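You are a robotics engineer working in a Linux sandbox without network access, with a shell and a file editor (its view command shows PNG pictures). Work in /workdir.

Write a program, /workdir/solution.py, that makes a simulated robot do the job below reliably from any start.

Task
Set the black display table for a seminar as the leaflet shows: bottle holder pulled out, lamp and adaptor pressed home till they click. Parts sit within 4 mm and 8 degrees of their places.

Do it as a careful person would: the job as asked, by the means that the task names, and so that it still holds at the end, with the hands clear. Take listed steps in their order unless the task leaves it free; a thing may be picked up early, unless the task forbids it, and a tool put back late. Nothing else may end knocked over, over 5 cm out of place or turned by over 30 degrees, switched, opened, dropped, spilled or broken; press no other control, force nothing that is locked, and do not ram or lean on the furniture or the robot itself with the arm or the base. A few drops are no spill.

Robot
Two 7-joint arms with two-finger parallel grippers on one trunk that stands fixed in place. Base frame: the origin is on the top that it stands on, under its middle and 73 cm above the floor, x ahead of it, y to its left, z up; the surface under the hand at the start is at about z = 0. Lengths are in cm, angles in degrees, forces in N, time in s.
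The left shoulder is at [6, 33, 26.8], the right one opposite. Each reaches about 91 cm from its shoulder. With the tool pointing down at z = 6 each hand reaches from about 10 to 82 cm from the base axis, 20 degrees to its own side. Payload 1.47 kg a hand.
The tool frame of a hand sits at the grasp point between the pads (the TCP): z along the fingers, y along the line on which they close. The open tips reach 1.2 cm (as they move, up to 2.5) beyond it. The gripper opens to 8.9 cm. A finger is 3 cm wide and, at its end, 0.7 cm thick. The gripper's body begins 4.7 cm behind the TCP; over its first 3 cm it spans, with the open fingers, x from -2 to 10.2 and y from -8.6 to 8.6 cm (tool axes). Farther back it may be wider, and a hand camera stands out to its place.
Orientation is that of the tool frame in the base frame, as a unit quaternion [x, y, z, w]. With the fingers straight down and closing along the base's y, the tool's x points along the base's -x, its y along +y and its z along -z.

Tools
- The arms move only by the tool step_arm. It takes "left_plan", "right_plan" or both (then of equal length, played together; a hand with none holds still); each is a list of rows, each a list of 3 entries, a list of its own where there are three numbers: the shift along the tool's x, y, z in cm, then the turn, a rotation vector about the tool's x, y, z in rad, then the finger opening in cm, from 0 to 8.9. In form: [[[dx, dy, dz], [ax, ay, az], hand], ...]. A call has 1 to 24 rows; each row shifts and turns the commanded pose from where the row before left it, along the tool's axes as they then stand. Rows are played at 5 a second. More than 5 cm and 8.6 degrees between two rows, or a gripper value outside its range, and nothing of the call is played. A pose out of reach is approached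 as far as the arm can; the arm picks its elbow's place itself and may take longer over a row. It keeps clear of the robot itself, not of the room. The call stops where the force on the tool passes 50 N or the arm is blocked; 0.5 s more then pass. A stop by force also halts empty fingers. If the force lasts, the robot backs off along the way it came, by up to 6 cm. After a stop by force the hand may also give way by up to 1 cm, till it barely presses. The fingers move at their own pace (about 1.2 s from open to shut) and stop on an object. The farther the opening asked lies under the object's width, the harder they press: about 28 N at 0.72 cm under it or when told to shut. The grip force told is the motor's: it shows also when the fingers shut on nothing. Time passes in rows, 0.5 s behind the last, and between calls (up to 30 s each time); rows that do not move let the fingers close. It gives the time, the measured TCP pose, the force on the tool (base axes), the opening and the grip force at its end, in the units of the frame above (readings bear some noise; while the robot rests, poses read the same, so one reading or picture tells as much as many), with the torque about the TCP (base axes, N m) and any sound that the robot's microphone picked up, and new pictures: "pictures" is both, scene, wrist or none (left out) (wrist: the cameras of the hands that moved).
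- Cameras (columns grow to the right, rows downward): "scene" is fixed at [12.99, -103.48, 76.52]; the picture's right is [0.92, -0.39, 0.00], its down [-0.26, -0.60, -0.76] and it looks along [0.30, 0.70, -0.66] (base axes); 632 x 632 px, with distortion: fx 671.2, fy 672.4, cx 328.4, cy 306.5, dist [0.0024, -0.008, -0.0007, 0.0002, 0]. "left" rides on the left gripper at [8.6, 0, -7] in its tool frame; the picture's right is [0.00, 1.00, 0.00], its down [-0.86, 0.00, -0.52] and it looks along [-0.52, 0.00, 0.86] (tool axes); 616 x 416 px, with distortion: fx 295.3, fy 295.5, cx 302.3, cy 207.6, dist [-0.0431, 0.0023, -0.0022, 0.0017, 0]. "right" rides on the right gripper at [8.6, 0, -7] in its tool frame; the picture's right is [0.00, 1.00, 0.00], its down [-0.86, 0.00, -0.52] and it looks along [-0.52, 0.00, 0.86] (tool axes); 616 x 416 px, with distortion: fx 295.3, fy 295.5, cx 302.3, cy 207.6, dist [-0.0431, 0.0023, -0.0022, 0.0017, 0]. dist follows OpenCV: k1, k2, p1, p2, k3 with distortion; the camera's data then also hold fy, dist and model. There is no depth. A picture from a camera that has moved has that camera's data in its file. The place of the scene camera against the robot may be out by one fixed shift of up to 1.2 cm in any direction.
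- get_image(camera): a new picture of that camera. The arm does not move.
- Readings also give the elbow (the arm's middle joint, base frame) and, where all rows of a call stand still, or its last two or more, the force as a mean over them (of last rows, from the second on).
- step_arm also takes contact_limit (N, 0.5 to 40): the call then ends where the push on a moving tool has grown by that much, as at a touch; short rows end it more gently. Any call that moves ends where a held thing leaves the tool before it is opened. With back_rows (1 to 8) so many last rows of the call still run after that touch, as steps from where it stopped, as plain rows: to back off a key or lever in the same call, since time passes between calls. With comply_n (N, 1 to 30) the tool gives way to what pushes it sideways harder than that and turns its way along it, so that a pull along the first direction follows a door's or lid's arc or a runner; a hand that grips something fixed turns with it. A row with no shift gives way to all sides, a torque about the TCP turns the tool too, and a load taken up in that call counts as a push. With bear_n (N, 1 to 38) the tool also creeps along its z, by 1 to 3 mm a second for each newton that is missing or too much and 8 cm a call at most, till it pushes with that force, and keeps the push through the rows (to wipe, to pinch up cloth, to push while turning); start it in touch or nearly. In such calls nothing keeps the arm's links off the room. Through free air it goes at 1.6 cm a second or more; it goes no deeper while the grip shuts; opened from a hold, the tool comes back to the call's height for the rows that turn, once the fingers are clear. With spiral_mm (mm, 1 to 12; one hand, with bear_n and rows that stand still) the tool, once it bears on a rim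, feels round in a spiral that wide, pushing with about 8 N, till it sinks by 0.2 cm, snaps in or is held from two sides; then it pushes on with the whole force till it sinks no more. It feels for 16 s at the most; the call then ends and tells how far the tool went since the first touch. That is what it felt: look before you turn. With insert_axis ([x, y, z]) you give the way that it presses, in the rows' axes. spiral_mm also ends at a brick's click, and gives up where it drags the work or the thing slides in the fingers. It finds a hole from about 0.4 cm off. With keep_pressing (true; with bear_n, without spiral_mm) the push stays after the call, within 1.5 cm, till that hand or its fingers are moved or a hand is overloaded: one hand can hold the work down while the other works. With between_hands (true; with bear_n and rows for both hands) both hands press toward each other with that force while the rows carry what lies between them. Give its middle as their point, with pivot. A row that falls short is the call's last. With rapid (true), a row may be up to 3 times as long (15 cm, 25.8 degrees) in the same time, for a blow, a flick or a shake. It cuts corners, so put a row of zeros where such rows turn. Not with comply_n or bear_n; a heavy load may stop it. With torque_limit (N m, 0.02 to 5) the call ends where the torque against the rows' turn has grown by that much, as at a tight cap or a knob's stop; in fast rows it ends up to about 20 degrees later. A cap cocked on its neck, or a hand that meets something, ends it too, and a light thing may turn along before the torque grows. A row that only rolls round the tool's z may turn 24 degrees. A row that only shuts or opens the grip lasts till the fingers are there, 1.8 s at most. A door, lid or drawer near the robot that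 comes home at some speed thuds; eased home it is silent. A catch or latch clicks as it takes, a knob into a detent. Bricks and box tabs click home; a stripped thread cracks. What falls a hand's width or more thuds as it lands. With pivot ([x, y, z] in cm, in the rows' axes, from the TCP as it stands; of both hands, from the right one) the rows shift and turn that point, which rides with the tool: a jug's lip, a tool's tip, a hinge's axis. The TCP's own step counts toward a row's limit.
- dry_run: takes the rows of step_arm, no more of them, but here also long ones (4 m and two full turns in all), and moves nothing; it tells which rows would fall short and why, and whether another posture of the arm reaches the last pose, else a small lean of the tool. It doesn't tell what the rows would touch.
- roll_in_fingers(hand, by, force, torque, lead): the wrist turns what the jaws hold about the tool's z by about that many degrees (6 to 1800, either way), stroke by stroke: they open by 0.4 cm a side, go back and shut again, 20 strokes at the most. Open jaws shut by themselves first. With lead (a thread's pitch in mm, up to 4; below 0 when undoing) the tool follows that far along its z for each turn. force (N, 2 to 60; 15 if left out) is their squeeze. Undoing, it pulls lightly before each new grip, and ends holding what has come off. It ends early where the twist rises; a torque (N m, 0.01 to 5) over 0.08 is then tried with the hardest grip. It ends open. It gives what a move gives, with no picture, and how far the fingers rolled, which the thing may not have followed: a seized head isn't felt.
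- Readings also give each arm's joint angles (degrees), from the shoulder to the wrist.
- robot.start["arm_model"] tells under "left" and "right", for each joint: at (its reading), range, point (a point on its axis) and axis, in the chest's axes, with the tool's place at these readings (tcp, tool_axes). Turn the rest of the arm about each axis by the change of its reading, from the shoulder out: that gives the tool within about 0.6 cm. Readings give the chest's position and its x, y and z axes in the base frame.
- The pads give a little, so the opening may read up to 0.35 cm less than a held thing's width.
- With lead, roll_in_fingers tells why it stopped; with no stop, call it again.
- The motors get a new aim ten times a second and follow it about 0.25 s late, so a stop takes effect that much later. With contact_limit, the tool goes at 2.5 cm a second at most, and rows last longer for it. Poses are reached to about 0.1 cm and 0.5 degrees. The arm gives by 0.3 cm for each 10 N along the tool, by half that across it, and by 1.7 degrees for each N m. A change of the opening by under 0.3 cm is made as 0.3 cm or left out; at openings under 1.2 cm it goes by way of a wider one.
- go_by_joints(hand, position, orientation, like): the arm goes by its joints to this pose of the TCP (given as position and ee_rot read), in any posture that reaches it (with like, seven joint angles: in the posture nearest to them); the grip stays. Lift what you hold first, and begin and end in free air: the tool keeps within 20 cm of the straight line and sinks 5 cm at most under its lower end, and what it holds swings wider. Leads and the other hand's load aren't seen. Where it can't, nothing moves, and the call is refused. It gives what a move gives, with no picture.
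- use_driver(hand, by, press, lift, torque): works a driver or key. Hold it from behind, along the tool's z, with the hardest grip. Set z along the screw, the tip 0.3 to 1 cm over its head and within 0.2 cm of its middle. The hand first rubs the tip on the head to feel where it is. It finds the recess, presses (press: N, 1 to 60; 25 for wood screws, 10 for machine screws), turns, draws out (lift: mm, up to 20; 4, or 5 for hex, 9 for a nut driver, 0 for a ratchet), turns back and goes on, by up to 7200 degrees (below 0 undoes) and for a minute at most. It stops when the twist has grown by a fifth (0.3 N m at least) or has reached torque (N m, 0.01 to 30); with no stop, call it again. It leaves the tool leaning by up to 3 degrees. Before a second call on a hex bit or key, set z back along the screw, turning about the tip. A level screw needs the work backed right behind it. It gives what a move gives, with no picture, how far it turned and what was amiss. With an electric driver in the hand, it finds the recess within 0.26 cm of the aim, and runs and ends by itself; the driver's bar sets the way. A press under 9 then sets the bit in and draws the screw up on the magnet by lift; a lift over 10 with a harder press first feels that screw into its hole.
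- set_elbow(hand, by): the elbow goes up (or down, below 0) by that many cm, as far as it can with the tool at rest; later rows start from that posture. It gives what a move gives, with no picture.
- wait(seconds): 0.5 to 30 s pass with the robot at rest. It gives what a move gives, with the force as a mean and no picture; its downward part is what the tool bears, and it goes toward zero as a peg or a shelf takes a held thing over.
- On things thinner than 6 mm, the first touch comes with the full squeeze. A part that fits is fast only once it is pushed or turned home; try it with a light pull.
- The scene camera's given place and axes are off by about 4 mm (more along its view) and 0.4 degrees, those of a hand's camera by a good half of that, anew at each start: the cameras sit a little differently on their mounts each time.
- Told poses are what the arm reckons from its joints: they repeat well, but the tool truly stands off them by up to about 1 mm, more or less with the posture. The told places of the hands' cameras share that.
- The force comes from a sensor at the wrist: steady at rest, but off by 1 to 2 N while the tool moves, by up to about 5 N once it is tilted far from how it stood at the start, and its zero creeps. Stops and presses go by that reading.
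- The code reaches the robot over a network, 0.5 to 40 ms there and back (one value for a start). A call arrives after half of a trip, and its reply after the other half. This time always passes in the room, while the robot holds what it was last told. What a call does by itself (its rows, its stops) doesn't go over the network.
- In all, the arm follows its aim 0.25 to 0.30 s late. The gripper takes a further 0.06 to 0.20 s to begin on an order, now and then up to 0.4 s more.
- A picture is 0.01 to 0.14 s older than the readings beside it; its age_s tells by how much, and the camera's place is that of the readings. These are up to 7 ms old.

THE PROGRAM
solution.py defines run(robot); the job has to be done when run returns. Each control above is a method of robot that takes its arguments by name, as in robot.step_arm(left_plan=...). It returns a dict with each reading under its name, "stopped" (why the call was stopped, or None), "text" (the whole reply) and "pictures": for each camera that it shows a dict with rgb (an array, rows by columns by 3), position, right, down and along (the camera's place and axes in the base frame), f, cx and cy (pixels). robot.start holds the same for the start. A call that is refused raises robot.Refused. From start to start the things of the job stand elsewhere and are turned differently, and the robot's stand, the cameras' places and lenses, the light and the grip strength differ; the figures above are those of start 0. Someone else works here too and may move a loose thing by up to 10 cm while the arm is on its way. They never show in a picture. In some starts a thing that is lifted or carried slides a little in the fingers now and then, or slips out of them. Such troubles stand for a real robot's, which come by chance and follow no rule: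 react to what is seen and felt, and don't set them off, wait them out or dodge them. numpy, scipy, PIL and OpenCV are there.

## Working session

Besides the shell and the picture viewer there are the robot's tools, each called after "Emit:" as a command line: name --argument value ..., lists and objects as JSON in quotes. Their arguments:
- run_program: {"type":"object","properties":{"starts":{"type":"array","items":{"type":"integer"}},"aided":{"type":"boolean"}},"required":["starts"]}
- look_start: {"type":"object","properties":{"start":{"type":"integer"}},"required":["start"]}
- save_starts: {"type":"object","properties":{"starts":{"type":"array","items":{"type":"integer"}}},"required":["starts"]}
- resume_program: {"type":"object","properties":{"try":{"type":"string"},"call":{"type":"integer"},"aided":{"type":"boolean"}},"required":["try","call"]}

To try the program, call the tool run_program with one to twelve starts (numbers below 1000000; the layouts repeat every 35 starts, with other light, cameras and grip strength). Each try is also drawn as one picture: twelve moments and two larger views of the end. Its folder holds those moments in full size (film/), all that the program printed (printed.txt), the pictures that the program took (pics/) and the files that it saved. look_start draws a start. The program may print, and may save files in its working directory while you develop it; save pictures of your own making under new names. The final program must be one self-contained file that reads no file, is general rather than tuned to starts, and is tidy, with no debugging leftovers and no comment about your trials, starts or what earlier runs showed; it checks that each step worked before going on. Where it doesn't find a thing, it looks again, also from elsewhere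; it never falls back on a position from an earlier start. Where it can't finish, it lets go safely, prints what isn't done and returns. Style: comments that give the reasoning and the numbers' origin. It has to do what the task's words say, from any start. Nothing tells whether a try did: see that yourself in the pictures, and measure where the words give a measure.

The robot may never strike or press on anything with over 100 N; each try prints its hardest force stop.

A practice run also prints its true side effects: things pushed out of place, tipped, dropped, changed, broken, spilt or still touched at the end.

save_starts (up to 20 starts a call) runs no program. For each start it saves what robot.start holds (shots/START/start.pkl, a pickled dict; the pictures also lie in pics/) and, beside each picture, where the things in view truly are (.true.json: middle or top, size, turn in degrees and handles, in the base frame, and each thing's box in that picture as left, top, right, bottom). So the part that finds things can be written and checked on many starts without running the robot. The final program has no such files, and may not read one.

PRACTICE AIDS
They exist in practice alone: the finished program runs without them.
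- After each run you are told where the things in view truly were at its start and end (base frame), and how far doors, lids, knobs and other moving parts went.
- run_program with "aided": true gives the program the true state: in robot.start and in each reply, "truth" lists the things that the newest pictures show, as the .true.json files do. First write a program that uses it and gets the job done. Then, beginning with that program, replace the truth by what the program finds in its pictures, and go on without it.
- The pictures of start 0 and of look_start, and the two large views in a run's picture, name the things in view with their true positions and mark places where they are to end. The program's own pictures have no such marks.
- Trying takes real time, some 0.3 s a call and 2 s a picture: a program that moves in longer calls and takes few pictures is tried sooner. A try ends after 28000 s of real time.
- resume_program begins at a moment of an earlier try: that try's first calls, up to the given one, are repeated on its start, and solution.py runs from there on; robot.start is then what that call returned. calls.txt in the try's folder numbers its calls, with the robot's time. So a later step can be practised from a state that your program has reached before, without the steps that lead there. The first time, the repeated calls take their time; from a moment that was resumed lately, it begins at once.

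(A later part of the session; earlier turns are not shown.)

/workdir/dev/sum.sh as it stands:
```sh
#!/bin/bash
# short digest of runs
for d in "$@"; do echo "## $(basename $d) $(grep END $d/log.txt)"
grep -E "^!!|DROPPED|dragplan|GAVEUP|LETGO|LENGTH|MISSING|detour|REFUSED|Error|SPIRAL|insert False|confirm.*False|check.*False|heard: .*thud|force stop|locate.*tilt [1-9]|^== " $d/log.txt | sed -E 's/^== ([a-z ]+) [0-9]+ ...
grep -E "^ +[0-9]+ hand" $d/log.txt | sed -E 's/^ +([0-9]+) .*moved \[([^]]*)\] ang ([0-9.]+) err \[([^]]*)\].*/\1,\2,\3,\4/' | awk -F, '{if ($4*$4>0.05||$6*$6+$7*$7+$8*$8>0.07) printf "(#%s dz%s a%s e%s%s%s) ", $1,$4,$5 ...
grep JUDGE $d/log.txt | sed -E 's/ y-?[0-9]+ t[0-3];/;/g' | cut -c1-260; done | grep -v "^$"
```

Emit:
run_program --starts '[382,351,353,358,359,361,362,364,369,371,374,377]' --aided true

```text
start 382: the program ran to its end; ended at 714 s after 498 calls; force stops 0; side effects: none; picture: runs/032_start382/film.png
truly, at the start (base frame, cm): display tablet middle [32.0, -62.6, 8.1], turned 9.0 degrees; phone middle [32.7, -67.3, 8.2], turned 9.0 degrees; board marker middle [43.6, 5.6, 7.1], turned -105.0 degrees; board marker middle [42.0, -0.2, 7.1], turned -105.0 degrees; pen block middle [25.3, -51.2, 2.2], turned 78.0 degrees; lamp post middle [50.8, -2.8, 9.7], turned -105.0 degrees; lamp head middle [11.0, -52.3, 1.0], turned 122.0 degrees; mains adaptor middle [24.7, -24.5, 1.5], turned -148.0 degrees; display table bottle holder middle [35.5, -13.6, 5.0], slid to 0.0 (shut 0.0, open 8.6); marker board middle [47.3, 1.3, 1.8], turned -105.0 degrees; leaflet middle [56.8, -32.3, 20.0], turned -89.0 degrees; model table middle [27.2, 18.4, 2.7], turned -90.0 degrees; grey castor wheel middle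 [18.3, -81.8, 0.9], turned -90.0 degrees; grey castor wheel middle [18.3, -90.2, 0.9], turned -90.0 degrees; model table rest middle [27.4, 23.1, 1.4], turned -90.0 degrees; castor stem middle [18.3, -97.5, 2.8], turned -90.0 degrees
truly, at the end (base frame, cm): small bottle middle [25.5, -13.7, 9.5], turned 10.0 degrees; display tablet middle [28.9, -33.6, 11.2], turned 90.0 degrees; phone middle [29.1, -50.5, 11.5], turned 90.0 degrees; board marker middle [39.7, -23.4, 11.4], turned 166.0 degrees; board marker middle [39.7, -26.8, 11.4], turned -14.0 degrees; pen block middle [39.6, -25.1, 6.9], turned 90.0 degrees; lamp post middle [39.6, -54.3, 12.7], turned 0.0 degrees; lamp head middle [39.6, -48.7, 20.9], turned -90.0 degrees; mains adaptor middle [40.1, -42.2, 8.3], turned 90.0 degrees
truly, parts that move: display table bottle holder slides from 0 (shut) to 86 (open) mm: 0 at the start, 0 to 86 on the way, 86 at the end

start 351: the program ran to its end; ended at 653 s after 465 calls; force stops 0; side effects: none; picture: runs/032_start351/film.png
truly, at the start (base frame, cm): small bottle middle [19.5, -12.0, 8.3], turned 79.0 degrees; display tablet middle [40.5, -55.2, 8.1], turned -7.0 degrees; phone middle [39.9, -59.9, 8.2], turned -7.0 degrees; board marker middle [47.5, 18.1, 7.1], turned -127.0 degrees; board marker middle [44.0, 13.3, 7.1], turned -127.0 degrees; pen block middle [19.0, -20.3, 2.2], turned -170.0 degrees; lamp post middle [51.2, 7.6, 9.7], turned -127.0 degrees; lamp head middle [22.0, -42.4, 1.0], turned -150.0 degrees; mains adaptor middle [17.1, -31.3, 3.0], turned -43.0 degrees; leaflet middle [58.0, -25.9, 20.0], turned -90.0 degrees; display table bottle holder middle [35.5, -3.6, 5.0], slid to 0.0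 (shut 0.0, open 8.6); marker board middle [49.4, 12.7, 1.8], turned -127.0 degrees; adaptor rest middle [23.9, -27.6, 1.3], turned -90.0 degrees; device block middle [40.2, -57.6, 1.5], turned -97.0 degrees
truly, at the end (base frame, cm): small bottle middle [25.6, -3.4, 9.5], turned 59.0 degrees; display tablet middle [28.9, -23.4, 11.2], turned 90.0 degrees; phone middle [29.1, -40.5, 11.5], turned 90.0 degrees; board marker middle [39.7, -13.5, 11.4], turned -65.0 degrees; board marker middle [39.7, -16.8, 11.4], turned -33.0 degrees; pen block middle [39.6, -15.1, 6.9], turned 90.0 degrees; lamp post middle [39.6, -44.3, 12.7], turned 90.0 degrees; lamp head middle [39.6, -38.7, 20.9], turned -90.0 degrees; mains adaptor middle [40.1, -32.2, 8.3], turned 90.0 degrees
truly, parts that move: display table bottle holder slides from 0 (shut) to 86 (open) mm: 0 at the start, 0 to 86 on the way, 86 at the end

start 353: the program ran to its end; ended at 664 s after 460 calls; force stops 0; side effects: none; picture: runs/032_start353/film.png
truly, at the start (base frame, cm): small bottle middle [18.1, -9.1, 8.3], turned -73.0 degrees; display tablet middle [35.5, -62.9, 8.1], turned 5.0 degrees; phone middle [35.9, -67.6, 8.2], turned 5.0 degrees; board marker middle [33.1, 10.0, 7.1], turned -82.0 degrees; board marker middle [34.0, 4.0, 7.1], turned -82.0 degrees; pen block middle [19.3, -24.8, 2.2], turned 47.0 degrees; lamp post middle [43.2, 5.2, 9.7], turned -82.0 degrees; lamp head middle [9.6, -45.6, 1.0], turned -173.0 degrees; mains adaptor middle [21.2, -55.8, 3.0], turned 10.0 degrees; display table bottle holder middle [30.5, -13.6, 5.0], slid to 0.0 (shut 0.0, open 8.6); leaflet middle [50.3, -29.1, 20.0], turned -86.0 degrees; grey castor wheel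 middle [13.3, -81.8, 0.9], turned -90.0 degrees; marker board middle [38.3, 7.5, 1.8], turned -82.0 degrees; grey castor wheel middle [13.3, -90.2, 0.9], turned -90.0 degrees; castor stem middle [13.3, -97.5, 2.8], turned -90.0 degrees; castor body middle [27.5, -87.3, 2.8], turned -90.0 degrees
truly, at the end (base frame, cm): small bottle middle [20.5, -13.5, 9.5], turned -75.0 degrees; display tablet middle [23.9, -33.5, 11.2], turned 90.0 degrees; phone middle [24.1, -50.5, 11.5], turned 90.0 degrees; board marker middle [34.6, -23.4, 11.4], turned -169.0 degrees; board marker middle [34.6, -26.7, 11.4], turned 13.0 degrees; pen block middle [34.6, -25.1, 6.9], turned -90.0 degrees; lamp post middle [34.6, -54.3, 12.7], turned 0.0 degrees; lamp head middle [34.7, -48.7, 21.0], turned -90.0 degrees; mains adaptor middle [35.1, -42.2, 8.3], turned 90.0 degrees
truly, parts that move: display table bottle holder slides from 0 (shut) to 86 (open) mm: 0 at the start, 0 to 86 on the way, 86 at the end

start 358: the program ran to its end; ended at 854 s after 538 calls; force stops 0; side effects: none; picture: runs/032_start358/film.png
truly, at the start (base frame, cm): small bottle middle [20.6, 14.1, 8.3], turned -21.0 degrees; display tablet middle [28.2, -30.3, 8.1], turned 1.0 degrees; phone middle [28.3, -35.0, 8.2], turned 1.0 degrees; board marker middle [35.4, 42.5, 7.1], turned -89.0 degrees; board marker middle [35.5, 36.5, 7.1], turned -89.0 degrees; pen block middle [7.5, -8.5, 2.2], turned 28.0 degrees; lamp post middle [44.7, 36.4, 9.7], turned -89.0 degrees; lamp head middle [17.4, -20.0, 1.0], turned 144.0 degrees; mains adaptor middle [27.9, 34.8, 3.0], turned 108.0 degrees; leaflet middle [51.7, -1.4, 20.0], turned -92.0 degrees; marker board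 middle [40.2, 39.4, 1.8], turned -89.0 degrees; display table bottle holder middle [30.5, 21.4, 5.0], slid to 0.0 (shut 0.0, open 8.6); model table middle [22.1, 53.5, 2.7], turned -90.0 degrees; adaptor rest middle [18.9, -2.6, 1.3], turned -90.0 degrees; model star base middle [39.1, 61.9, 2.2], turned -90.0 degrees; model table rest middle [22.4, 58.2, 1.4], turned -90.0 degrees
truly, at the end (base frame, cm): small bottle middle [20.6, 21.5, 9.5], turned -55.0 degrees; display tablet middle [23.9, 1.7, 11.2], turned 90.0 degrees; phone middle [24.1, -15.3, 11.5], turned 90.0 degrees; board marker middle [34.7, 11.5, 11.4], turned -59.0 degrees; board marker middle [34.7, 8.2, 11.4], turned 3.0 degrees; pen block middle [34.6, 9.9, 6.9], turned -90.0 degrees; lamp post middle [34.6, -19.3, 12.7], turned 0.0 degrees; lamp head middle [34.6, -13.7, 20.7], turned -90.0 degrees; mains adaptor middle [35.1, -7.0, 8.3], turned 90.0 degrees
truly, parts that move: display table bottle holder slides from 0 (shut) to 86 (open) mm: 0 at the start, 0 to 86 on the way, 86 at the end
Trouble: the left hand fell short of its aim

start 359: the program ran to its end; ended at 757 s after 530 calls; force stops 0; side effects: none; picture: runs/032_start359/film.png
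truly, at the start (base frame, cm): small bottle middle [9.9, -4.5, 8.3], turned 129.0 degrees; display tablet middle [30.0, -59.7, 8.1], turned -10.0 degrees; phone middle [29.1, -64.4, 8.2], turned -10.0 degrees; board marker middle [40.5, 12.5, 7.1], turned -83.0 degrees; board marker middle [41.3, 6.5, 7.1], turned -83.0 degrees; pen block middle [24.7, -11.2, 2.2], turned 156.0 degrees; lamp post middle [50.4, 7.5, 9.7], turned -83.0 degrees; lamp head middle [21.9, -41.9, 1.0], turned -175.0 degrees; mains adaptor middle [23.5, -18.0, 3.0], turned 158.0 degrees; display table bottle holder middle [35.5, -8.6, 5.0], slid to 0.0 (shut 0.0, open 8.6); marker board middle [45.6, 9.9, 1.8], turned -83.0 degrees; grey castor wheel middle [18.3, -76.8, 0.9], turned -90.0 degrees; grey castor wheel middle [18.3, -85.2, 0.9], turned -90.0 degrees; leaflet middle [56.5, -30.6, 20.0], turned -96.0 degrees; castor stem middle [18.3, -92.5, 2.8], turned -90.0 degrees; device block middle [29.5, -62.2, 1.5], turned -100.0 degrees
truly, at the end (base frame, cm): small bottle middle [25.4, -8.7, 9.5], turned 104.0 degrees; display tablet middle [28.9, -28.4, 11.2], turned 90.0 degrees; phone middle [29.1, -45.6, 11.5], turned 90.0 degrees; board marker middle [39.5, -18.5, 11.4], turned -172.0 degrees; board marker middle [39.6, -21.8, 11.4], turned 7.0 degrees; pen block middle [39.6, -20.1, 6.9], turned -90.0 degrees; lamp post middle [39.6, -49.3, 12.7], turned 0.0 degrees; lamp head middle [39.7, -43.7, 20.8], turned -91.0 degrees; mains adaptor middle [40.1, -37.1, 8.3], turned 90.0 degrees
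truly, parts that move: display table bottle holder slides from 0 (shut) to 86 (open) mm: 0 at the start, 0 to 86 on the way, 86 at the end
Trouble: the lamp head did not go home

start 361: the program ran to its end; ended at 1061 s after 660 calls; force stops 0; side effects: none; picture: runs/032_start361/film.png
truly, at the start (base frame, cm): small bottle middle [19.8, 30.0, 8.3], turned -13.0 degrees; display tablet middle [39.7, -31.3, 8.1], turned -1.0 degrees; phone middle [39.7, -36.1, 8.2], turned -1.0 degrees; board marker middle [43.5, 42.1, 7.1], turned -122.0 degrees; board marker middle [40.3, 37.0, 7.1], turned -122.0 degrees; pen block middle [24.7, -33.4, 2.2], turned -95.0 degrees; lamp post middle [48.0, 31.9, 9.7], turned -122.0 degrees; lamp head middle [26.6, -21.2, 1.0], turned -104.0 degrees; mains adaptor middle [15.6, -18.6, 3.0], turned -114.0 degrees; leaflet middle [56.5, -4.6, 20.0], turned -92.0 degrees; display table bottle holder middle [35.5, 16.4, 5.0], slid to 0.0 (shut 0.0, open 8.6); adaptor rest middle [23.9, -7.6, 1.3], turned -90.0 degrees; marker board middle [45.7, 36.9, 1.8], turned -122.0 degrees; model table middle [27.1, 48.5, 2.7], turned -90.0 degrees; device block middle [39.7, -33.8, 1.5], turned -91.0 degrees
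truly, at the end (base frame, cm): small bottle middle [25.6, 16.4, 9.5], turned -31.0 degrees; display tablet middle [28.9, -3.4, 11.2], turned 90.0 degrees; phone middle [29.1, -20.6, 11.5], turned 90.0 degrees; board marker middle [39.7, 6.5, 11.4], turned -92.0 degrees; board marker middle [39.6, 3.3, 11.4], turned -28.0 degrees; pen block middle [39.6, 4.9, 6.9], turned 89.0 degrees; lamp post middle [39.6, -24.3, 12.7], turned 0.0 degrees; lamp head middle [39.6, -18.7, 20.9], turned -89.0 degrees; mains adaptor middle [40.1, -12.2, 8.3], turned -90.0 degrees
truly, parts that move: display table bottle holder slides from 0 (shut) to 86 (open) mm: 0 at the start, 0 to 86 on the way, 86 at the end
Trouble: the adaptor is no longer where it was
Trouble: the adaptor is no longer where it was
Trouble: the adaptor is no longer where it was
Trouble: the adaptor is no longer where it was

start 362: the program ran to its end; ended at 1097 s after 689 calls; force stops 0; side effects: none; picture: runs/032_start362/film.png
truly, at the start (base frame, cm): small bottle middle [23.8, -17.4, 8.3], turned -75.0 degrees; display tablet middle [41.2, -53.8, 8.1], turned 17.0 degrees; phone middle [42.6, -58.3, 8.2], turned 17.0 degrees; board marker middle [47.8, 20.5, 7.1], turned -112.0 degrees; board marker middle [45.6, 14.9, 7.1], turned -112.0 degrees; pen block middle [11.3, -23.3, 2.2], turned 61.0 degrees; lamp post middle [54.0, 11.3, 9.7], turned -112.0 degrees; lamp head middle [15.8, -43.5, 1.0], turned 25.0 degrees; mains adaptor middle [15.5, -5.8, 3.0], turned -168.0 degrees; leaflet middle [56.4, -19.5, 20.0], turned -84.0 degrees; display table bottle holder middle [35.5, -3.6, 5.0], slid to 0.0 (shut 0.0, open 8.6); marker board middle [51.0, 15.8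, 1.8], turned -112.0 degrees; castor body middle [32.4, -77.3, 2.8], turned -90.0 degrees; grey castor wheel middle [18.3, -71.8, 0.9], turned -90.0 degrees; body rest middle [33.0, -77.2, 1.5], turned -90.0 degrees; grey castor wheel middle [18.3, -80.2, 0.9], turned -90.0 degrees
truly, at the end (base frame, cm): small bottle middle [25.5, -3.4, 9.5], turned -95.0 degrees; display tablet middle [28.9, -23.4, 11.2], turned 90.0 degrees; phone middle [29.1, -40.7, 11.5], turned 90.0 degrees; board marker middle [39.6, -13.5, 11.4], turned 161.0 degrees; board marker middle [39.6, -16.8, 11.4], turned -20.0 degrees; pen block middle [39.6, -15.1, 6.9], turned 90.0 degrees; lamp post middle [39.6, -44.3, 12.7], turned -90.0 degrees; lamp head middle [39.6, -38.7, 21.0], turned -90.0 degrees; mains adaptor middle [40.1, -32.0, 8.3], turned -90.0 degrees
truly, parts that move: display table bottle holder slides from 0 (shut) to 86 (open) mm: 0 at the start, 0 to 86 on the way, 86 at the end
Trouble: the pen block slipped out of the fingers
Trouble: the lamp head slipped out of the fingers
Trouble: no hand gets at the phone
Trouble: no hand gets at the phone

start 364: the program ran to its end; ended at 1083 s after 688 calls; force stops 0; side effects: none; picture: runs/032_start364/film.png
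truly, at the start (base frame, cm): small bottle middle [19.5, 33.3, 8.3], turned 152.0 degrees; display tablet middle [29.8, -33.2, 8.1], turned 8.0 degrees; phone middle [30.5, -37.9, 8.2], turned 8.0 degrees; board marker middle [43.4, 39.2, 7.1], turned -79.0 degrees; board marker middle [44.5, 33.3, 7.1], turned -79.0 degrees; pen block middle [21.6, 5.7, 2.2], turned -113.0 degrees; lamp post middle [53.6, 34.9, 9.7], turned -79.0 degrees; lamp head middle [19.5, -25.1, 1.0], turned -9.0 degrees; mains adaptor middle [18.0, -18.3, 3.0], turned 31.0 degrees; leaflet middle [57.3, -2.6, 20.0], turned -92.0 degrees; display table bottle holder middle [35.5, 16.4, 5.0], slid to 0.0 (shut 0.0, open 8.6); adaptor rest middle [23.9, -7.6, 1.3], turned -90.0 degrees; marker board middle [48.6, 37.0, 1.8], turned -79.0 degrees; model table middle [27.1, 48.5, 2.7], turned -90.0 degrees; device block middle [30.2, -35.6, 1.5], turned -82.0 degrees; model table rest middle [27.4, 53.2, 1.4], turned -90.0 degrees
truly, at the end (base frame, cm): small bottle middle [25.4, 16.6, 9.5], turned 151.0 degrees; display tablet middle [28.9, -3.5, 11.2], turned 90.0 degrees; phone middle [29.1, -20.5, 11.5], turned 90.0 degrees; board marker middle [39.6, 6.7, 11.4], turned 133.0 degrees; board marker middle [39.6, 3.3, 11.4], turned 9.0 degrees; pen block middle [39.6, 5.0, 6.9], turned -90.0 degrees; lamp post middle [39.6, -24.3, 12.7], turned -90.0 degrees; lamp head middle [39.5, -18.7, 20.9], turned -89.0 degrees; mains adaptor middle [40.1, -12.2, 8.3], turned 90.0 degrees
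truly, parts that move: display table bottle holder slides from 0 (shut) to 86 (open) mm: 0 at the start, 0 to 86 on the way, 86 at the end
Trouble: the right arm did not arrive: stopped (right hand): the held thing left the tool; the commanded pose is now the measured one
Trouble: the right arm did not arrive: stopped (right hand): the held thing left the tool; the commanded pose is now the measured one
Trouble: the pen block did not go home
Trouble: the lamp head is no longer where it was

start 369: the program ran to its end; ended at 905 s after 578 calls; force stops 0; side effects: none; picture: runs/032_start369/film.png
truly, at the start (base frame, cm): display tablet middle [31.8, -30.6, 8.1], turned -1.0 degrees; phone middle [31.8, -35.4, 8.2], turned -1.0 degrees; board marker middle [36.3, 39.5, 7.1], turned -75.0 degrees; board marker middle [37.9, 33.7, 7.1], turned -75.0 degrees; pen block middle [18.7, 25.2, 2.2], turned -2.0 degrees; lamp post middle [46.8, 35.9, 9.7], turned -75.0 degrees; lamp head middle [8.1, -14.7, 1.0], turned 65.0 degrees; mains adaptor middle [18.2, 13.3, 3.0], turned 18.0 degrees; leaflet middle [51.2, -1.7, 20.0], turned -92.0 degrees; marker board middle [41.7, 37.6, 1.8], turned -75.0 degrees; display table bottle holder middle [30.5, 21.4, 5.0], slid to 0.0 (shut 0.0, open 8.6); model star base middle [39.2, 61.9, 2.2], turned -90.0 degrees; model table middle [22.2, 53.4, 2.7], turned -90.0 degrees; adaptor rest middle [18.9, -2.6, 1.3], turned -90.0 degrees; model table rest middle [22.4, 58.1, 1.4], turned -90.0 degrees
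truly, at the end (base frame, cm): small bottle middle [20.5, 21.3, 9.5], turned 129.0 degrees; display tablet middle [23.9, 1.4, 11.2], turned 90.0 degrees; phone middle [24.1, -15.3, 11.5], turned 90.0 degrees; board marker middle [34.7, 11.6, 11.4], turned 137.0 degrees; board marker middle [34.7, 8.2, 11.4], turned 16.0 degrees; pen block middle [34.6, 9.9, 6.9], turned 90.0 degrees; lamp post middle [34.6, -19.3, 12.7], turned -90.0 degrees; lamp head middle [34.6, -13.7, 20.9], turned -90.0 degrees; mains adaptor middle [35.1, -7.1, 8.3], turned 90.0 degrees
truly, parts that move: display table bottle holder slides from 0 (shut) to 86 (open) mm: 0 at the start, 0 to 86 on the way, 86 at the end
Trouble: the right arm did not arrive: stopped (right hand): the held thing left the tool; the commanded pose is now the measured one

start 371: the program ran to its end; ended at 746 s after 508 calls; force stops 0; side effects: none; picture: runs/032_start371/film.png
truly, at the start (base frame, cm): small bottle middle [13.6, 11.8, 8.3], turned 77.0 degrees; display tablet middle [37.6, -47.2, 8.1], turned -5.0 degrees; phone middle [37.2, -51.9, 8.2], turned -5.0 degrees; board marker middle [40.1, 19.8, 7.1], turned -83.0 degrees; board marker middle [40.9, 13.9, 7.1], turned -83.0 degrees; pen block middle [24.5, 12.8, 2.2], turned 104.0 degrees; lamp post middle [50.0, 14.9, 9.7], turned -83.0 degrees; lamp head middle [16.5, -34.8, 1.0], turned 96.0 degrees; mains adaptor middle [21.1, -12.1, 3.0], turned 145.0 degrees; leaflet middle [51.9, -13.2, 20.0], turned -90.0 degrees; display table bottle holder middle [30.5, 1.4, 5.0], slid to 0.0 (shut 0.0, open 8.6); adaptor rest middle [18.9, -22.6, 1.3], turned -90.0 degrees; device block middle [37.4, -49.6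, 1.5], turned -95.0 degrees; marker board middle [45.2, 17.3, 1.8], turned -83.0 degrees; model table middle [22.2, 33.5, 2.7], turned -90.0 degrees
truly, at the end (base frame, cm): small bottle middle [20.4, 1.4, 9.5], turned 51.0 degrees; display tablet middle [23.9, -18.5, 11.2], turned 90.0 degrees; phone middle [24.1, -35.7, 11.5], turned 90.0 degrees; board marker middle [34.7, -8.4, 11.4], turned -175.0 degrees; board marker middle [34.7, -11.8, 11.4], turned 3.0 degrees; pen block middle [34.7, -10.1, 6.9], turned 90.0 degrees; lamp post middle [34.6, -39.3, 12.7], turned 0.0 degrees; lamp head middle [34.6, -33.7, 21.0], turned -90.0 degrees; mains adaptor middle [35.1, -27.2, 8.3], turned 90.0 degrees
truly, parts that move: display table bottle holder slides from 0 (shut) to 86 (open) mm: 0 at the start, 0 to 86 on the way, 86 at the end

start 374: the program ran to its end; ended at 2584 s after 1754 calls; force stops 0; side effects: none; picture: runs/032_start374/film.png
truly, at the start (base frame, cm): small bottle middle [26.1, 22.4, 8.3], turned 27.0 degrees; display tablet middle [27.9, -30.3, 8.1], turned -5.0 degrees; phone middle [27.5, -35.0, 8.2], turned -5.0 degrees; board marker middle [40.6, 40.1, 7.1], turned -70.0 degrees; board marker middle [42.7, 34.5, 7.1], turned -70.0 degrees; pen block middle [17.6, 13.1, 2.2], turned 50.0 degrees; lamp post middle [51.4, 37.4, 9.7], turned -70.0 degrees; lamp head middle [18.4, -18.8, 1.0], turned -166.0 degrees; display table bottle holder middle [35.5, 16.4, 5.0], slid to 0.0 (shut 0.0, open 8.6); leaflet middle [56.1, 0.6, 20.0], turned -83.0 degrees; marker board middle [46.1, 38.7, 1.8], turned -70.0 degrees; adaptor rest middle [23.9, -7.6, 1.3], turned -90.0 degrees; model table middle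 [27.1, 48.5, 2.7], turned -90.0 degrees; model table rest middle [27.4, 53.2, 1.4], turned -90.0 degrees; model star base middle [44.1, 56.9, 2.2], turned -90.0 degrees
truly, at the end (base frame, cm): small bottle middle [26.1, 22.4, 8.3], turned 27.0 degrees; display tablet middle [27.9, -30.3, 8.1], turned -5.0 degrees; phone middle [27.5, -35.0, 8.2], turned -5.0 degrees; board marker middle [39.7, 6.5, 11.4], turned -43.0 degrees; board marker middle [39.6, 3.2, 11.4], turned 22.0 degrees; pen block middle [39.6, 4.9, 6.9], turned -90.0 degrees; lamp post middle [39.6, -24.3, 12.7], turned -90.0 degrees; lamp head middle [6.3, -9.0, 1.0], turned 28.0 degrees; mains adaptor middle [40.1, -12.1, 8.3], turned 90.0 degrees
truly, parts that move: display table bottle holder slides from 0 (shut) to 86 (open) mm: 0 at the start, 0 to 0 on the way, 0 at the end
Trouble: the left arm did not arrive: stopped (left hand): the held thing left the tool; the commanded pose is now the measured one
Trouble: no hand gets at the adaptor
Trouble: the left hand fell short of its aim
Trouble: the left hand fell short of its aim
Trouble: the lamp head did not go home
Trouble: the lamp head did not go home
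Trouble: the lamp head did not go home
Trouble: the lamp head did not go home
Trouble: the lamp head did not go home
Trouble: the lamp head did not go home
Trouble: the lamp head did not go home
Not done: put the lamp head in its place
Not done: pull the bottle holder out
Not done: put the bottle in its place
Not done: put the tablet in its place
Not done: put the phone in its place

start 377: the program ran to its end; ended at 710 s after 489 calls; force stops 0; side effects: none; picture: runs/032_start377/film.png
truly, at the start (base frame, cm): small bottle middle [19.6, 17.6, 8.3], turned 168.0 degrees; display tablet middle [28.8, -38.6, 8.1], turned 15.0 degrees; phone middle [30.0, -43.1, 8.2], turned 15.0 degrees; board marker middle [36.7, 31.0, 7.1], turned -55.0 degrees; board marker middle [40.1, 26.1, 7.1], turned -55.0 degrees; pen block middle [21.6, -5.1, 2.2], turned 160.0 degrees; lamp post middle [47.7, 31.2, 9.7], turned -55.0 degrees; lamp head middle [18.6, -21.9, 1.0], turned -159.0 degrees; mains adaptor middle [9.6, -7.3, 3.0], turned 136.0 degrees; leaflet middle [52.2, -6.3, 20.0], turned -86.0 degrees; display table bottle holder middle [30.5, 11.4, 5.0], slid to 0.0 (shut 0.0, open 8.6); marker board middle [42.3, 31.1, 1.8], turned -55.0 degrees; adaptor rest middle [18.9, -12.6, 1.3], turned -90.0 degrees; device block middle [29.5, -40.9, 1.5], turned -75.0 degrees; model table middle [22.1, 43.5, 2.7], turned -90.0 degrees
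truly, at the end (base frame, cm): small bottle middle [20.6, 11.3, 9.5], turned -96.0 degrees; display tablet middle [23.9, -8.5, 11.2], turned 90.0 degrees; phone middle [24.1, -25.5, 11.5], turned 90.0 degrees; board marker middle [34.7, 1.7, 11.4], turned -175.0 degrees; board marker middle [34.7, -1.7, 11.4], turned 35.0 degrees; pen block middle [34.6, 0.0, 6.9], turned 90.0 degrees; lamp post middle [34.6, -29.3, 12.7], turned 0.0 degrees; lamp head middle [34.7, -23.7, 20.8], turned -91.0 degrees; mains adaptor middle [35.1, -17.2, 8.3], turned 90.0 degrees
truly, parts that move: display table bottle holder slides from 0 (shut) to 86 (open) mm: 0 at the start, 0 to 86 on the way, 86 at the end
```

```bash
cd /workdir; bash dev/sum.sh runs/032_*
```

```text
## 032_start351 END 653.0 cpu 47.37
=pen block =first marker =second marker sp =adaptor REF sp =lamp post =lamp head == pull 298 
     detour bottle (np.float64(0.0),[9.0,-15.0,8.3])
=bottle =tablet =phone 
(#84 dz 0.0 a0.0 e-0.27 0.01 0.04) (#110 dz 0.0 a0.0 e-0.24 -0.17 0.04) (#114 dz 0.0 a0.0 e-0.23 -0.16 0.04) (#142 dz 0.0 a0.0 e-0.26 -0.1 0.0) (#279 dz 0.29 a0.69 e-0.12 -0.04 0.37) JUDGE bloc [9.9,6.9,6.9]; mark [10.0,8.5,11.4]; mark [10.0,5.2,11.4]; adap [10.4,-10.2,8.3]; post [9.9,-22.3,12.7]; head [9.9,-16.8,20.9]; bott [-4.1,18.6,9.5]; tabl [-0.8,-1.4,11.2] y90 t34; phon [-0.6,-18.5,11.5] y90 t32
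## 032_start353 END 664.0 cpu 49.23
=pen block =first marker =second marker =adaptor sp =lamp post =lamp head == pull 298 
     detour bottle (np.float64(0.0),[19.0,3.0,8.3])
=bottle =tablet =phone 
(#233 dz 0.0 a0.0 e0.26 0.08 0.01) JUDGE bloc [9.9,6.9,6.9]; mark [9.9,8.6,11.4]; mark [9.9,5.3,11.4]; adap [10.4,-10.2,8.3]; post [9.9,-22.3,12.7]; head [10.0,-16.8,21.0]; bott [-4.2,18.5,9.5]; tabl [-0.8,-1.5,11.2] y90 t34; phon [-0.6,-18.5,11.5] y90 t32
## 032_start358 END 853.8 cpu 64.08
=pen block 
     detour bottle (np.float64(0.0),[32.6,25.0,15.0])
sp =first marker sp =second marker sp =adaptor sp =lamp post =lamp head sp 
   !! 372 Trouble: the left hand fell short of its aim
     385 locate lamp head 4 ([10.0,-16.7,20.7],'up',[0.06,-0.04,1.0]) err [0.05,0.03,0.02] yaw -0.1 tilt 6
=lamp head == pull 385 =bottle =tablet =phone 
JUDGE bloc [9.9,6.9,6.9]; mark [10.0,8.5,11.4]; mark [10.0,5.2,11.4]; adap [10.4,-10.0,8.3]; post [9.9,-22.3,12.7]; head [9.9,-16.7,20.7] y-90 t6; bott [-4.1,18.5,9.5]; tabl [-0.8,-1.3,11.2] y90 t34; phon [-0.6,-18.3,11.5] y90 t32
## 032_start359 END 756.9 cpu 44.87
=pen block =first marker sp =second marker =adaptor sp =lamp post =lamp head sp 
     283 insert False off [-0.28,0.13,0.02]
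sp 
     310 insert False off [-0.01,0.13,0.1]
sp 
     337 insert False off [-0.04,0.15,0.05]
   !! 338 Trouble: the lamp head did not go home
     LETGO lamp head False [39.51,-47.49,28.29]
=lamp head sp == pull 397 =bottle =tablet =phone 
(#260 dz 0.22 a1.93 e-0.26 0.02 0.28) (#263 dz 0.0 a0.0 e-0.23 0.01 0.28) (#267 dz -0.73 a0.72 e0.25 -0.02 -0.44) (#286 dz 0.49 a0.63 e-0.03 0.08 0.04) (#293 dz -0.32 a0.41 e0.13 0.06 -0.27) (#313 dz 0.0 a0.0 e0.17 -0.04 -0.23) (#316 dz 0.0 a0.0 e0.14 -0.01 -0.23) (#320 dz 0.0 a0.0 e0.14 0.07 -0.35) (#343 dz 0.0 a0.0 e0.2 -0.0 -0.34) (#346 dz 0.0 a0.0 e0.25 0.04 -0.25) JUDGE bloc [9.9,6.9,6.9]; mark [9.8,8.5,11.4]; mark [9.9,5.2,11.4]; adap [10.4,-10.1,8.3]; post [9.9,-22.3,12.7]; head [10.0,-16.8,20.8]; bott [-4.3,18.3,9.5]; tabl [-0.8,-1.4,11.2] y90 t34; phon [-0.6,-18.6,11.5] y90 t32
## 032_start361 END 1060.7 cpu 90.64
=pen block =first marker =second marker =adaptor 
     169 check adaptor False 0.38/77 err [0.1,0.07,-0.05] yaw 0.9 tilt 0
   !! 170 Trouble: the adaptor is no longer where it was
=adaptor 
     216 check adaptor False 0.39/77 err [0.1,0.08,-0.04] yaw 1.2 tilt 0
   !! 217 Trouble: the adaptor is no longer where it was
=adaptor 
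     262 check adaptor False 0.38/77 err [0.09,0.08,-0.04] yaw 1.1 tilt 0
   !! 263 Trouble: the adaptor is no longer where it was
=adaptor 
     308 check adaptor False 0.39/77 err [0.09,0.08,-0.03] yaw 1.1 tilt 0
   !! 309 Trouble: the adaptor is no longer where it was
=adaptor sp =lamp post 
     419 insert False off [-0.16,-0.07,2.48]
     423 LENGTH [-0.0,-0.0,0.03]
sp =lamp head 
     detour lamp head (np.float64(4.5),[9.0,-15.0,1.0])
REF sp == pull 526 =bottle =tablet =phone 
(#364 dz 0.24 a0.21 e0.05 -0.0 0.01) (#498 dz 0.52 a3.1 e-0.23 0.01 0.14) (#501 dz 0.0 a0.0 e-0.24 0.04 0.16) (#505 dz 0.0 a0.0 e-0.25 -0.0 0.15) JUDGE bloc [9.9,6.9,6.9]; mark [10.0,8.5,11.4]; mark [9.9,5.3,11.4]; adap [10.4,-10.2,8.3]; post [9.9,-22.3,12.7]; head [9.9,-16.7,20.9]; bott [-4.1,18.4,9.5]; tabl [-0.8,-1.4,11.2] y90 t34; phon [-0.6,-18.6,11.5] y90 t32
## 032_start362 END 1096.7 cpu 113.12
=pen block 
   !! 120 Trouble: the pen block slipped out of the fingers
     LETGO pen block True [12.08,-22.12,11.82]
=pen block sp =first marker =second marker =adaptor sp =lamp post =lamp head 
   !! 358 Trouble: the lamp head slipped out of the fingers
     LETGO lamp head True [21.71,-40.88,9.88]
=lamp head sp == pull 414 =bottle =tablet 
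     499 insert False off [-0.01,-0.03,0.61]
     503 LENGTH [-0.0,0.0,0.59]
=phone 
     detour phone None
   !! 517 Trouble: no hand gets at the phone
=phone 
     detour phone None
   !! 571 Trouble: no hand gets at the phone
=phone =phone 
     656 insert False off [-0.04,-0.31,0.32]
     660 LENGTH [0.16,-0.0,0.28]
(#173 dz 0.0 a0.0 e-0.08 0.01 -0.26) (#180 dz 0.0 a0.0 e-0.07 0.1 -0.27) JUDGE bloc [9.9,6.9,6.9]; mark [9.9,8.5,11.4]; mark [9.9,5.2,11.4]; adap [10.4,-10.0,8.3]; post [9.9,-22.3,12.7]; head [9.9,-16.8,21.0]; bott [-4.2,18.6,9.5]; tabl [-0.8,-1.4,11.2] y90 t34; phon [-0.6,-18.8,11.5] y90 t32
## 032_start364 END 1083.3 cpu 93.55
=pen block 
      # 113 go_by_joints 202.7 heard: thud | stopped (right hand): the held thing left the tool
   !! 113 Trouble: the held thing left the tool
     LETGO pen block True [21.57,5.72,16.65]
=pen block 
   !! 143 Trouble: the held thing left the tool
     LETGO pen block True [39.75,4.85,15.96]
     158 locate pen block 4 ([11.0,6.9,8.2],'up',[-0.24,0.9,-0.37]) err [-0.06,0.02,-0.26] yaw -2.7 tilt 59
=pen block sp 
     206 insert False off [-0.57,0.01,1.35]
sp 
     218 insert False off [-0.17,0.07,1.27]
sp 
     230 insert False off [-0.17,0.08,1.14]
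   !! 231 Trouble: the pen block did not go home
     LETGO pen block False [38.42,4.87,15.82]
     261 locate pen block 4 ([9.5,6.9,8.4],'up',[-0.0,-0.23,0.97]) err [0.03,-0.02,0.05] yaw 0.0 tilt 14
=pen block =first marker =second marker =adaptor sp =lamp post =lamp head 
     448 check lamp head False 0.03/90 err [3.49,-4.65,0.0] yaw 2.1 tilt 0
   !! 449 Trouble: the lamp head is no longer where it was
REF =lamp head REF sp == pull 535 =bottle =tablet =phone 
(#197 dz -0.11 a0.26 e-0.16 -0.18 0.19) (#209 dz 0.23 a2.03 e0.11 0.03 0.11) (#228 dz 0.03 a0.14 e0.01 -0.03 0.27) (#373 dz -0.94 a0.53 e-0.08 0.12 -0.08) (#508 dz 0.66 a4.82 e-0.28 0.06 0.08) (#511 dz 0.0 a0.0 e-0.3 0.04 0.1) (#515 dz 0.0 a0.0 e-0.25 0.11 0.02) JUDGE bloc [9.9,7.0,6.9]; mark [9.9,8.7,11.4]; mark [9.9,5.3,11.4]; adap [10.4,-10.2,8.3]; post [9.9,-22.3,12.7]; head [9.8,-16.7,20.9]; bott [-4.3,18.6,9.5]; tabl [-0.8,-1.5,11.2] y90 t34; phon [-0.6,-18.5,11.5] y90 t32
## 032_start369 END 905.0 cpu 72.1
=pen block 
   !! 88 Trouble: the held thing left the tool
     LETGO pen block True [18.72,25.04,14.41]
REF 
     114 locate pen block 4 ([-7.7,18.0,1.7],'up',[0.03,1.0,0.0]) err [0.02,-0.03,0.07] yaw -0.2 tilt 90
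=pen block 
     detour pen block (np.float64(9.5),[32.7,21.5,8.3])
=first marker =second marker =adaptor sp =lamp post =lamp head sp == pull 403 =bottle =tablet 
     510 insert False off [-0.05,0.13,2.09]
     514 LENGTH [0.0,0.0,2.08]
=phone 
(#468 dz 0.57 a0.52 e0.15 0.01 -0.02) JUDGE bloc [9.9,6.9,6.9]; mark [10.0,8.6,11.4]; mark [10.0,5.2,11.4]; adap [10.4,-10.1,8.3]; post [9.9,-22.3,12.7]; head [9.9,-16.7,20.9]; bott [-4.2,18.3,9.5]; tabl [-0.8,-1.6,11.2] y90 t34; phon [-0.6,-18.3,11.5] y90 t32
## 032_start371 END 745.5 cpu 50.65
=pen block =first marker sp =second marker =adaptor sp =lamp post =lamp head 
     detour lamp head (np.float64(7.8),[32.7,5.0,7.7])
sp == pull 369 =bottle =tablet 
     439 insert False off [0.01,0.02,0.38]
     443 LENGTH [-0.0,0.0,0.34]
=phone 
JUDGE bloc [10.0,6.9,6.9]; mark [10.0,8.6,11.4]; mark [10.0,5.2,11.4]; adap [10.4,-10.2,8.3]; post [9.9,-22.3,12.7]; head [9.9,-16.8,21.0]; bott [-4.3,18.4,9.5]; tabl [-0.8,-1.5,11.2] y90 t34; phon [-0.6,-18.8,11.5] y90 t32
## 032_start374 END 2584.3 cpu 274.56
=pen block =first marker =second marker sp =adaptor 
      # 189 go_by_joints 319.1 heard: thud
   !! 190 Trouble: the held thing left the tool
     LETGO adaptor True [14.45,2.01,18.38]
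     210 locate adaptor 4 ([-19.7,3.9,1.5],'up',[0.0,1.0,-0.0]) err [-0.05,-0.0,-0.0] yaw 0.3 tilt 90
=adaptor 
     detour adaptor None
     dragplan left [-17.88,5.42,5.7] [-0.25,-0.43,-0.87] [8.0,0.0,0.0]
     234 locate adaptor 3 ([-19.8,3.9,1.5],'up',[0.0,1.0,-0.0]) err [-0.0,0.07,-0.0] yaw -0.4 tilt 90
     detour adaptor None
     dragplan left [-17.98,5.52,5.7] [-0.25,-0.43,-0.87] [8.0,0.0,0.0]
     257 locate adaptor 3 ([-19.8,3.9,1.5],'up',[0.0,1.0,-0.0]) err [-0.04,0.07,-0.0] yaw 0.0 tilt 90
     detour adaptor None
     dragplan left [-17.98,5.52,5.7] [-0.25,-0.43,-0.87] [8.0,0.0,0.0]
     280 locate adaptor 3 ([-19.9,3.9,1.5],'up',[0.0,1.0,-0.0]) err [-0.02,-0.03,-0.0] yaw 0.2 tilt 90
     detour adaptor None
     dragplan left [-18.08,5.52,5.7] [-0.25,-0.43,-0.87] [8.0,0.0,0.0]
     303 locate adaptor 3 ([-19.9,4.0,1.5],'up',[0.0,1.0,-0.0]) err [-0.04,-0.01,-0.0] yaw 0.4 tilt 90
     detour adaptor None
     dragplan left [-18.08,5.52,5.7] [-0.25,-0.43,-0.87] [8.0,0.0,0.0]
     326 locate adaptor 3 ([-20.0,4.0,1.5],'up',[0.0,1.0,-0.0]) err [-0.03,0.0,-0.0] yaw -0.4 tilt 90
   !! 326 Trouble: no hand gets at the adaptor
     339 locate adaptor 3 ([-20.0,4.0,1.5],'up',[0.0,1.0,-0.0]) err [-0.04,0.0,-0.0] yaw -0.1 tilt 90
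=adaptor 
     detour adaptor None
     dragplan left [-18.28,5.52,5.7] [-0.25,-0.43,-0.87] [8.0,0.0,0.0]
     362 locate adaptor 3 ([-20.1,4.0,1.5],'up',[0.0,1.0,-0.0]) err [-0.01,0.06,-0.0] yaw 0.2 tilt 90
     detour adaptor None
     dragplan left [-18.28,5.62,5.7] [-0.25,-0.43,-0.87] [8.0,0.0,0.0]
     385 locate adaptor 3 ([-20.1,4.0,1.5],'up',[0.0,1.0,-0.0]) err [-0.04,0.05,-0.0] yaw 0.1 tilt 90
     detour adaptor None
     dragplan left [-18.38,5.62,5.7] [-0.25,-0.43,-0.87] [8.0,0.0,0.0]
     408 locate adaptor 3 ([-20.2,4.0,1.5],'up',[0.0,1.0,-0.0]) err [-0.05,0.07,-0.0] yaw 0.1 tilt 90
     detour adaptor None
     dragplan left [-19.35,4.04,5.56] [-0.71,0.0,-0.71] [8.0,0.0,0.0]
     431 locate adaptor 3 ([-12.2,4.0,1.5],'up',[0.0,1.0,-0.0]) err [0.02,0.01,-0.0] yaw 0.1 tilt 90
     detour adaptor (np.float64(10.1),[14.0,-3.0,1.5])
sp =lamp post =lamp head sp 
     589 insert False off [-0.74,0.31,1.23]
sp 
     625 insert False off [-0.01,-1.05,-1.59]
     655 insert False off [0.01,-0.19,-0.26]
   !! 656 Trouble: the left hand fell short of its aim
     LETGO lamp head False [39.44,-24.7,27.04]
=lamp head 
     724 insert False off [0.03,-0.47,-1.35]
   !! 725 Trouble: the left hand fell short of its aim
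     LETGO lamp head False [39.58,-24.83,27.06]
=lamp head sp =lamp head sp 
     822 insert False off [0.03,0.56,1.31]
sp 
     858 insert False off [0.22,-0.91,-2.21]
     881 insert False off [0.05,-0.0,-0.71]
   !! 882 Trouble: the lamp head did not go home
     LETGO lamp head False [39.58,-25.3,27.86]
     906 confirm lamp head False 0.18/347 off 0.02 0.0 err [-6.46,-3.8,13.33] yaw -1.5 tilt 173
     918 locate lamp head 4 ([16.4,-13.2,7.7],'up',[-0.0,0.0,-1.0]) err [0.08,-0.05,-0.2] yaw 0.1 tilt 173
=lamp head 
     detour lamp head None
     dragplan right [16.36,-13.18,11.13] [-0.0,0.0,-1.0] [0.0,-12.0,0.0]
     939 locate lamp head 4 ([16.5,-13.2,7.7],'up',[-0.0,0.0,-1.0]) err [0.12,-0.17,0.0] yaw -0.1 tilt 180
     detour lamp head None
     dragplan right [16.5,-13.19,11.13] [-0.0,0.0,-1.0] [0.0,-12.0,0.0]
     962 locate lamp head 4 ([16.9,-16.0,7.7],'up',[-0.0,0.0,-1.0]) err [0.11,-0.17,0.0] yaw -0.0 tilt 180
     detour lamp head (np.float64(18.5),[9.0,-15.0,6.9])
     detour lamp head (np.float64(12.0),[9.0,-9.0,1.0])
sp 
     1077 insert False off [-0.36,0.35,1.15]
sp 
     1111 insert False off [0.41,-1.09,-1.69]
     1141 insert False off [0.04,-0.4,-3.85]
   !! 1142 Trouble: the lamp head did not go home
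     LETGO lamp head False [39.67,-26.11,28.32]
=lamp head sp 
     1187 insert False off [-0.97,0.18,1.23]
sp 
     1202 insert False off [-0.87,-0.71,1.2]
sp 
     1217 insert False off [-0.81,0.16,1.26]
   !! 1218 Trouble: the lamp head did not go home
     LETGO lamp head False [38.96,-25.79,28.35]
=lamp head sp 
     1281 insert False off [0.44,-1.05,-1.65]
     1313 insert False off [0.2,-0.41,-3.14]
     1345 insert False off [0.17,-0.17,-3.43]
   !! 1346 Trouble: the lamp head did not go home
     LETGO lamp head False [39.72,-26.0,28.25]
=lamp head sp 
     1412 insert False off [0.21,-1.09,-2.41]
     1443 insert False off [0.02,-0.13,-2.58]
     1473 insert False off [0.02,-0.45,-4.31]
   !! 1474 Trouble: the lamp head did not go home
     LETGO lamp head False [39.78,-25.91,28.22]
=lamp head sp 
     1538 insert False off [0.43,-0.98,-1.6]
     1569 insert False off [0.13,-0.38,-3.01]
     1601 insert False off [0.11,-0.14,-3.35]
   !! 1602 Trouble: the lamp head did not go home
     LETGO lamp head False [39.73,-26.08,28.26]
=lamp head sp 
     1668 insert False off [0.21,-1.18,-2.07]
     1700 insert False off [0.01,-0.32,-2.74]
     1729 insert False off [0.11,-0.48,-4.31]
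   !! 1730 Trouble: the lamp head did not go home
     LETGO lamp head False [39.74,-26.24,28.15]
   !! 1753 Not done: put the lamp head in its place
   !! 1753 Not done: pull the bottle holder out
   !! 1753 Not done: put the bottle in its place
   !! 1753 Not done: put the tablet in its place
   !! 1753 Not done: put the phone in its place
(#91 dz 0.4 a1.83 e-0.08 0.15 -0.02) (#628 dz 0.0 a0.0 e1.54 -0.08 2.89) (#631 dz 0.0 a0.0 e1.53 -0.09 2.83) (#662 dz 0.0 a0.0 e2.3 0.08 3.74) (#665 dz 0.0 a0.0 e2.27 0.02 3.7) (#692 dz 0.0 a0.0 e-0.69 0.22 -0.19) (#695 dz 0.0 a0.0 e-0.72 0.19 -0.18) (#699 dz 0.0 a0.0 e-0.65 0.23 -0.18) (#732 dz 0.0 a0.0 e-1.87 0.13 2.49) (#735 dz 0.0 a0.0 e-1.91 0.12 2.39) (#772 dz 0.31 a2.05 e-0.25 0.04 0.17) (#779 dz 0.0 a0.0 e-0.15 0.08 0.23) (#814 dz 0.0 a0.0 e-0.15 -0.01 -0.25) (#818 dz 0.0 a0.0 e-0.14 0.08 -0.24) (#825 dz 0.21 a1.83 e-0.27 0.01 -0.02) (#832 dz 0.0 a0.0 e-0.28 0.06 -0.03) (#861 dz 0.0 a0.0 e0.63 0.03 3.97) (#864 dz 0.0 a0.0 e0.68 -0.01 3.95) (#886 dz 0.0 a0.0 e0.86 0.03 4.33) (#889 dz 0.0 a0.0 e0.88 0.07 4.39) (#893 dz 0.0 a0.0 e0.91 0.03 4.33) (#1066 dz 0.44 a4.22 e0.13 -0.02 0.02) (#1114 dz 0.0 a0.0 e0.56 0.03 3.29) (#1117 dz 0.0 a0.0 e0.56 0.12 3.29) (#1148 dz 0.0 a0.0 e-1.13 0.05 7.54) (#1151 dz 0.0 a0.0 e-1.06 0.08 7.58) (#1175 dz 0.0 a0.0 e0.3 -0.02 -0.15) (#1178 dz 0.0 a0.0 e0.23 0.08 -0.11) (#1182 dz 0.0 a0.0 e0.26 -0.0 -0.09) (#1190 dz 0.0 a0.0 e0.29 0.01 -0.1) (#1197 dz 0.0 a0.0 e0.27 0.07 -0.07) (#1205 dz 0.0 a0.0 e0.27 -0.01 -0.07) (#1208 dz 0.0 a0.0 e0.28 0.03 -0.14) (#1212 dz 0.0 a0.0 e0.3 0.09 -0.09) (#1223 dz 0.0 a0.0 e0.1 0.04 -0.55) (#1226 dz 0.52 a2.82 e0.43 0.13 -0.04) (#1284 dz 0.0 a0.0 e0.23 0.05 3.27) (#1287 dz 0.0 a0.0 e0.24 0.07 3.3) (#1316 dz 0.0 a0.0 e-1.44 0.08 6.67) (#1319 dz 0.0 a0.0 e-1.45 0.02 6.69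) (#1352 dz 0.0 a0.0 e-2.02 0.08 7.22) (#1355 dz 0.0 a0.0 e-2.08 0.03 7.16) (#1415 dz 0.0 a0.0 e0.51 0.09 4.0) (#1418 dz 0.0 a0.0 e0.53 0.04 4.07) (#1446 dz 0.0 a0.0 e-1.36 0.07 8.26) (#1449 dz 0.0 a0.0 e-1.4 0.04 8.16) (#1480 dz 0.0 a0.0 e-1.32 0.08 8.25) (#1483 dz 0.0 a0.0 e-1.33 0.11 8.26) (#1541 dz 0.0 a0.0 e0.19 0.03 3.24) (#1544 dz 0.0 a0.0 e0.22 0.02 3.29) (#1572 dz 0.0 a0.0 e-1.44 -0.03 6.47) (#1575 dz 0.0 a0.0 e-1.43 0.05 6.51) (#1608 dz 0.0 a0.0 e-1.87 0.03 6.93) (#1611 dz 0.0 a0.0 e-1.92 0.1 6.94) (#1635 dz 0.28 a2.07 e0.06 0.04 -0.13) (#1671 dz 0.0 a0.0 e0.8 0.0 3.59) (#1674 dz 0.0 a0.0 e0.79 0.05 3.63) (#1703 dz 0.0 a0.0 e-1.11 0.01 8.56) (#1706 dz 0.0 a0.0 e-1.11 -0.0 8.56) (#1736 dz 0.0 a0.0 e-1.09 0.09 8.51) (#1739 dz 0.0 a0.0 e-1.08 0.11 8.51) JUDGE bloc [9.9,6.9,6.9]; mark [10.0,8.5,11.4]; mark [9.9,5.2,11.4]; adap [10.4,-10.1,8.3]; post [9.9,-22.3,12.7]; head [-23.4,-7.0,1.0]; bott [-3.6,24.4,8.3]; tabl [-1.8,-28.4,8.1]; phon [-2.2,-33.0,8.2] y-5 t0
## 032_start377 END 709.9 cpu 49.47
=pen block =first marker =second marker =adaptor sp =lamp post =lamp head 
     detour lamp head (np.float64(2.3),[9.0,-15.0,1.0])
sp == pull 308 
     detour bottle (np.float64(0.0),[32.7,15.0,15.0])
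=bottle =tablet =phone 
JUDGE bloc [9.9,7.0,6.9]; mark [10.0,8.6,11.4]; mark [10.0,5.3,11.4]; adap [10.4,-10.2,8.3]; post [9.9,-22.4,12.7]; head [10.0,-16.8,20.8]; bott [-4.1,18.2,9.5]; tabl [-0.8,-1.5,11.2] y90 t34; phon [-0.6,-18.5,11.5] y90 t32
## 032_start382 END 714.3 cpu 54.59
     56 locate adaptor 10 ([-5.0,7.4,1.5],'up',[-0.0,1.0,-0.0]) err [0.05,-0.03,-0.0] yaw -1.0 tilt 90
=pen block =first marker sp =second marker =adaptor 
     detour adaptor (np.float64(3.2),[37.7,-9.9,9.6])
sp =lamp post =lamp head sp == pull 350 =bottle =tablet 
     437 insert False off [0.01,0.05,0.3]
     441 LENGTH [-0.0,-0.0,0.3]
=phone 
(#325 dz 0.53 a5.02 e-0.08 0.07 0.1) JUDGE bloc [9.9,6.9,6.9]; mark [10.0,8.6,11.4]; mark [10.0,5.2,11.4]; adap [10.4,-10.2,8.3]; post [9.9,-22.3,12.7]; head [9.9,-16.8,20.9]; bott [-4.2,18.3,9.5]; tabl [-0.8,-1.6,11.2] y90 t34; phon [-0.6,-18.5,11.5] y90 t32
```

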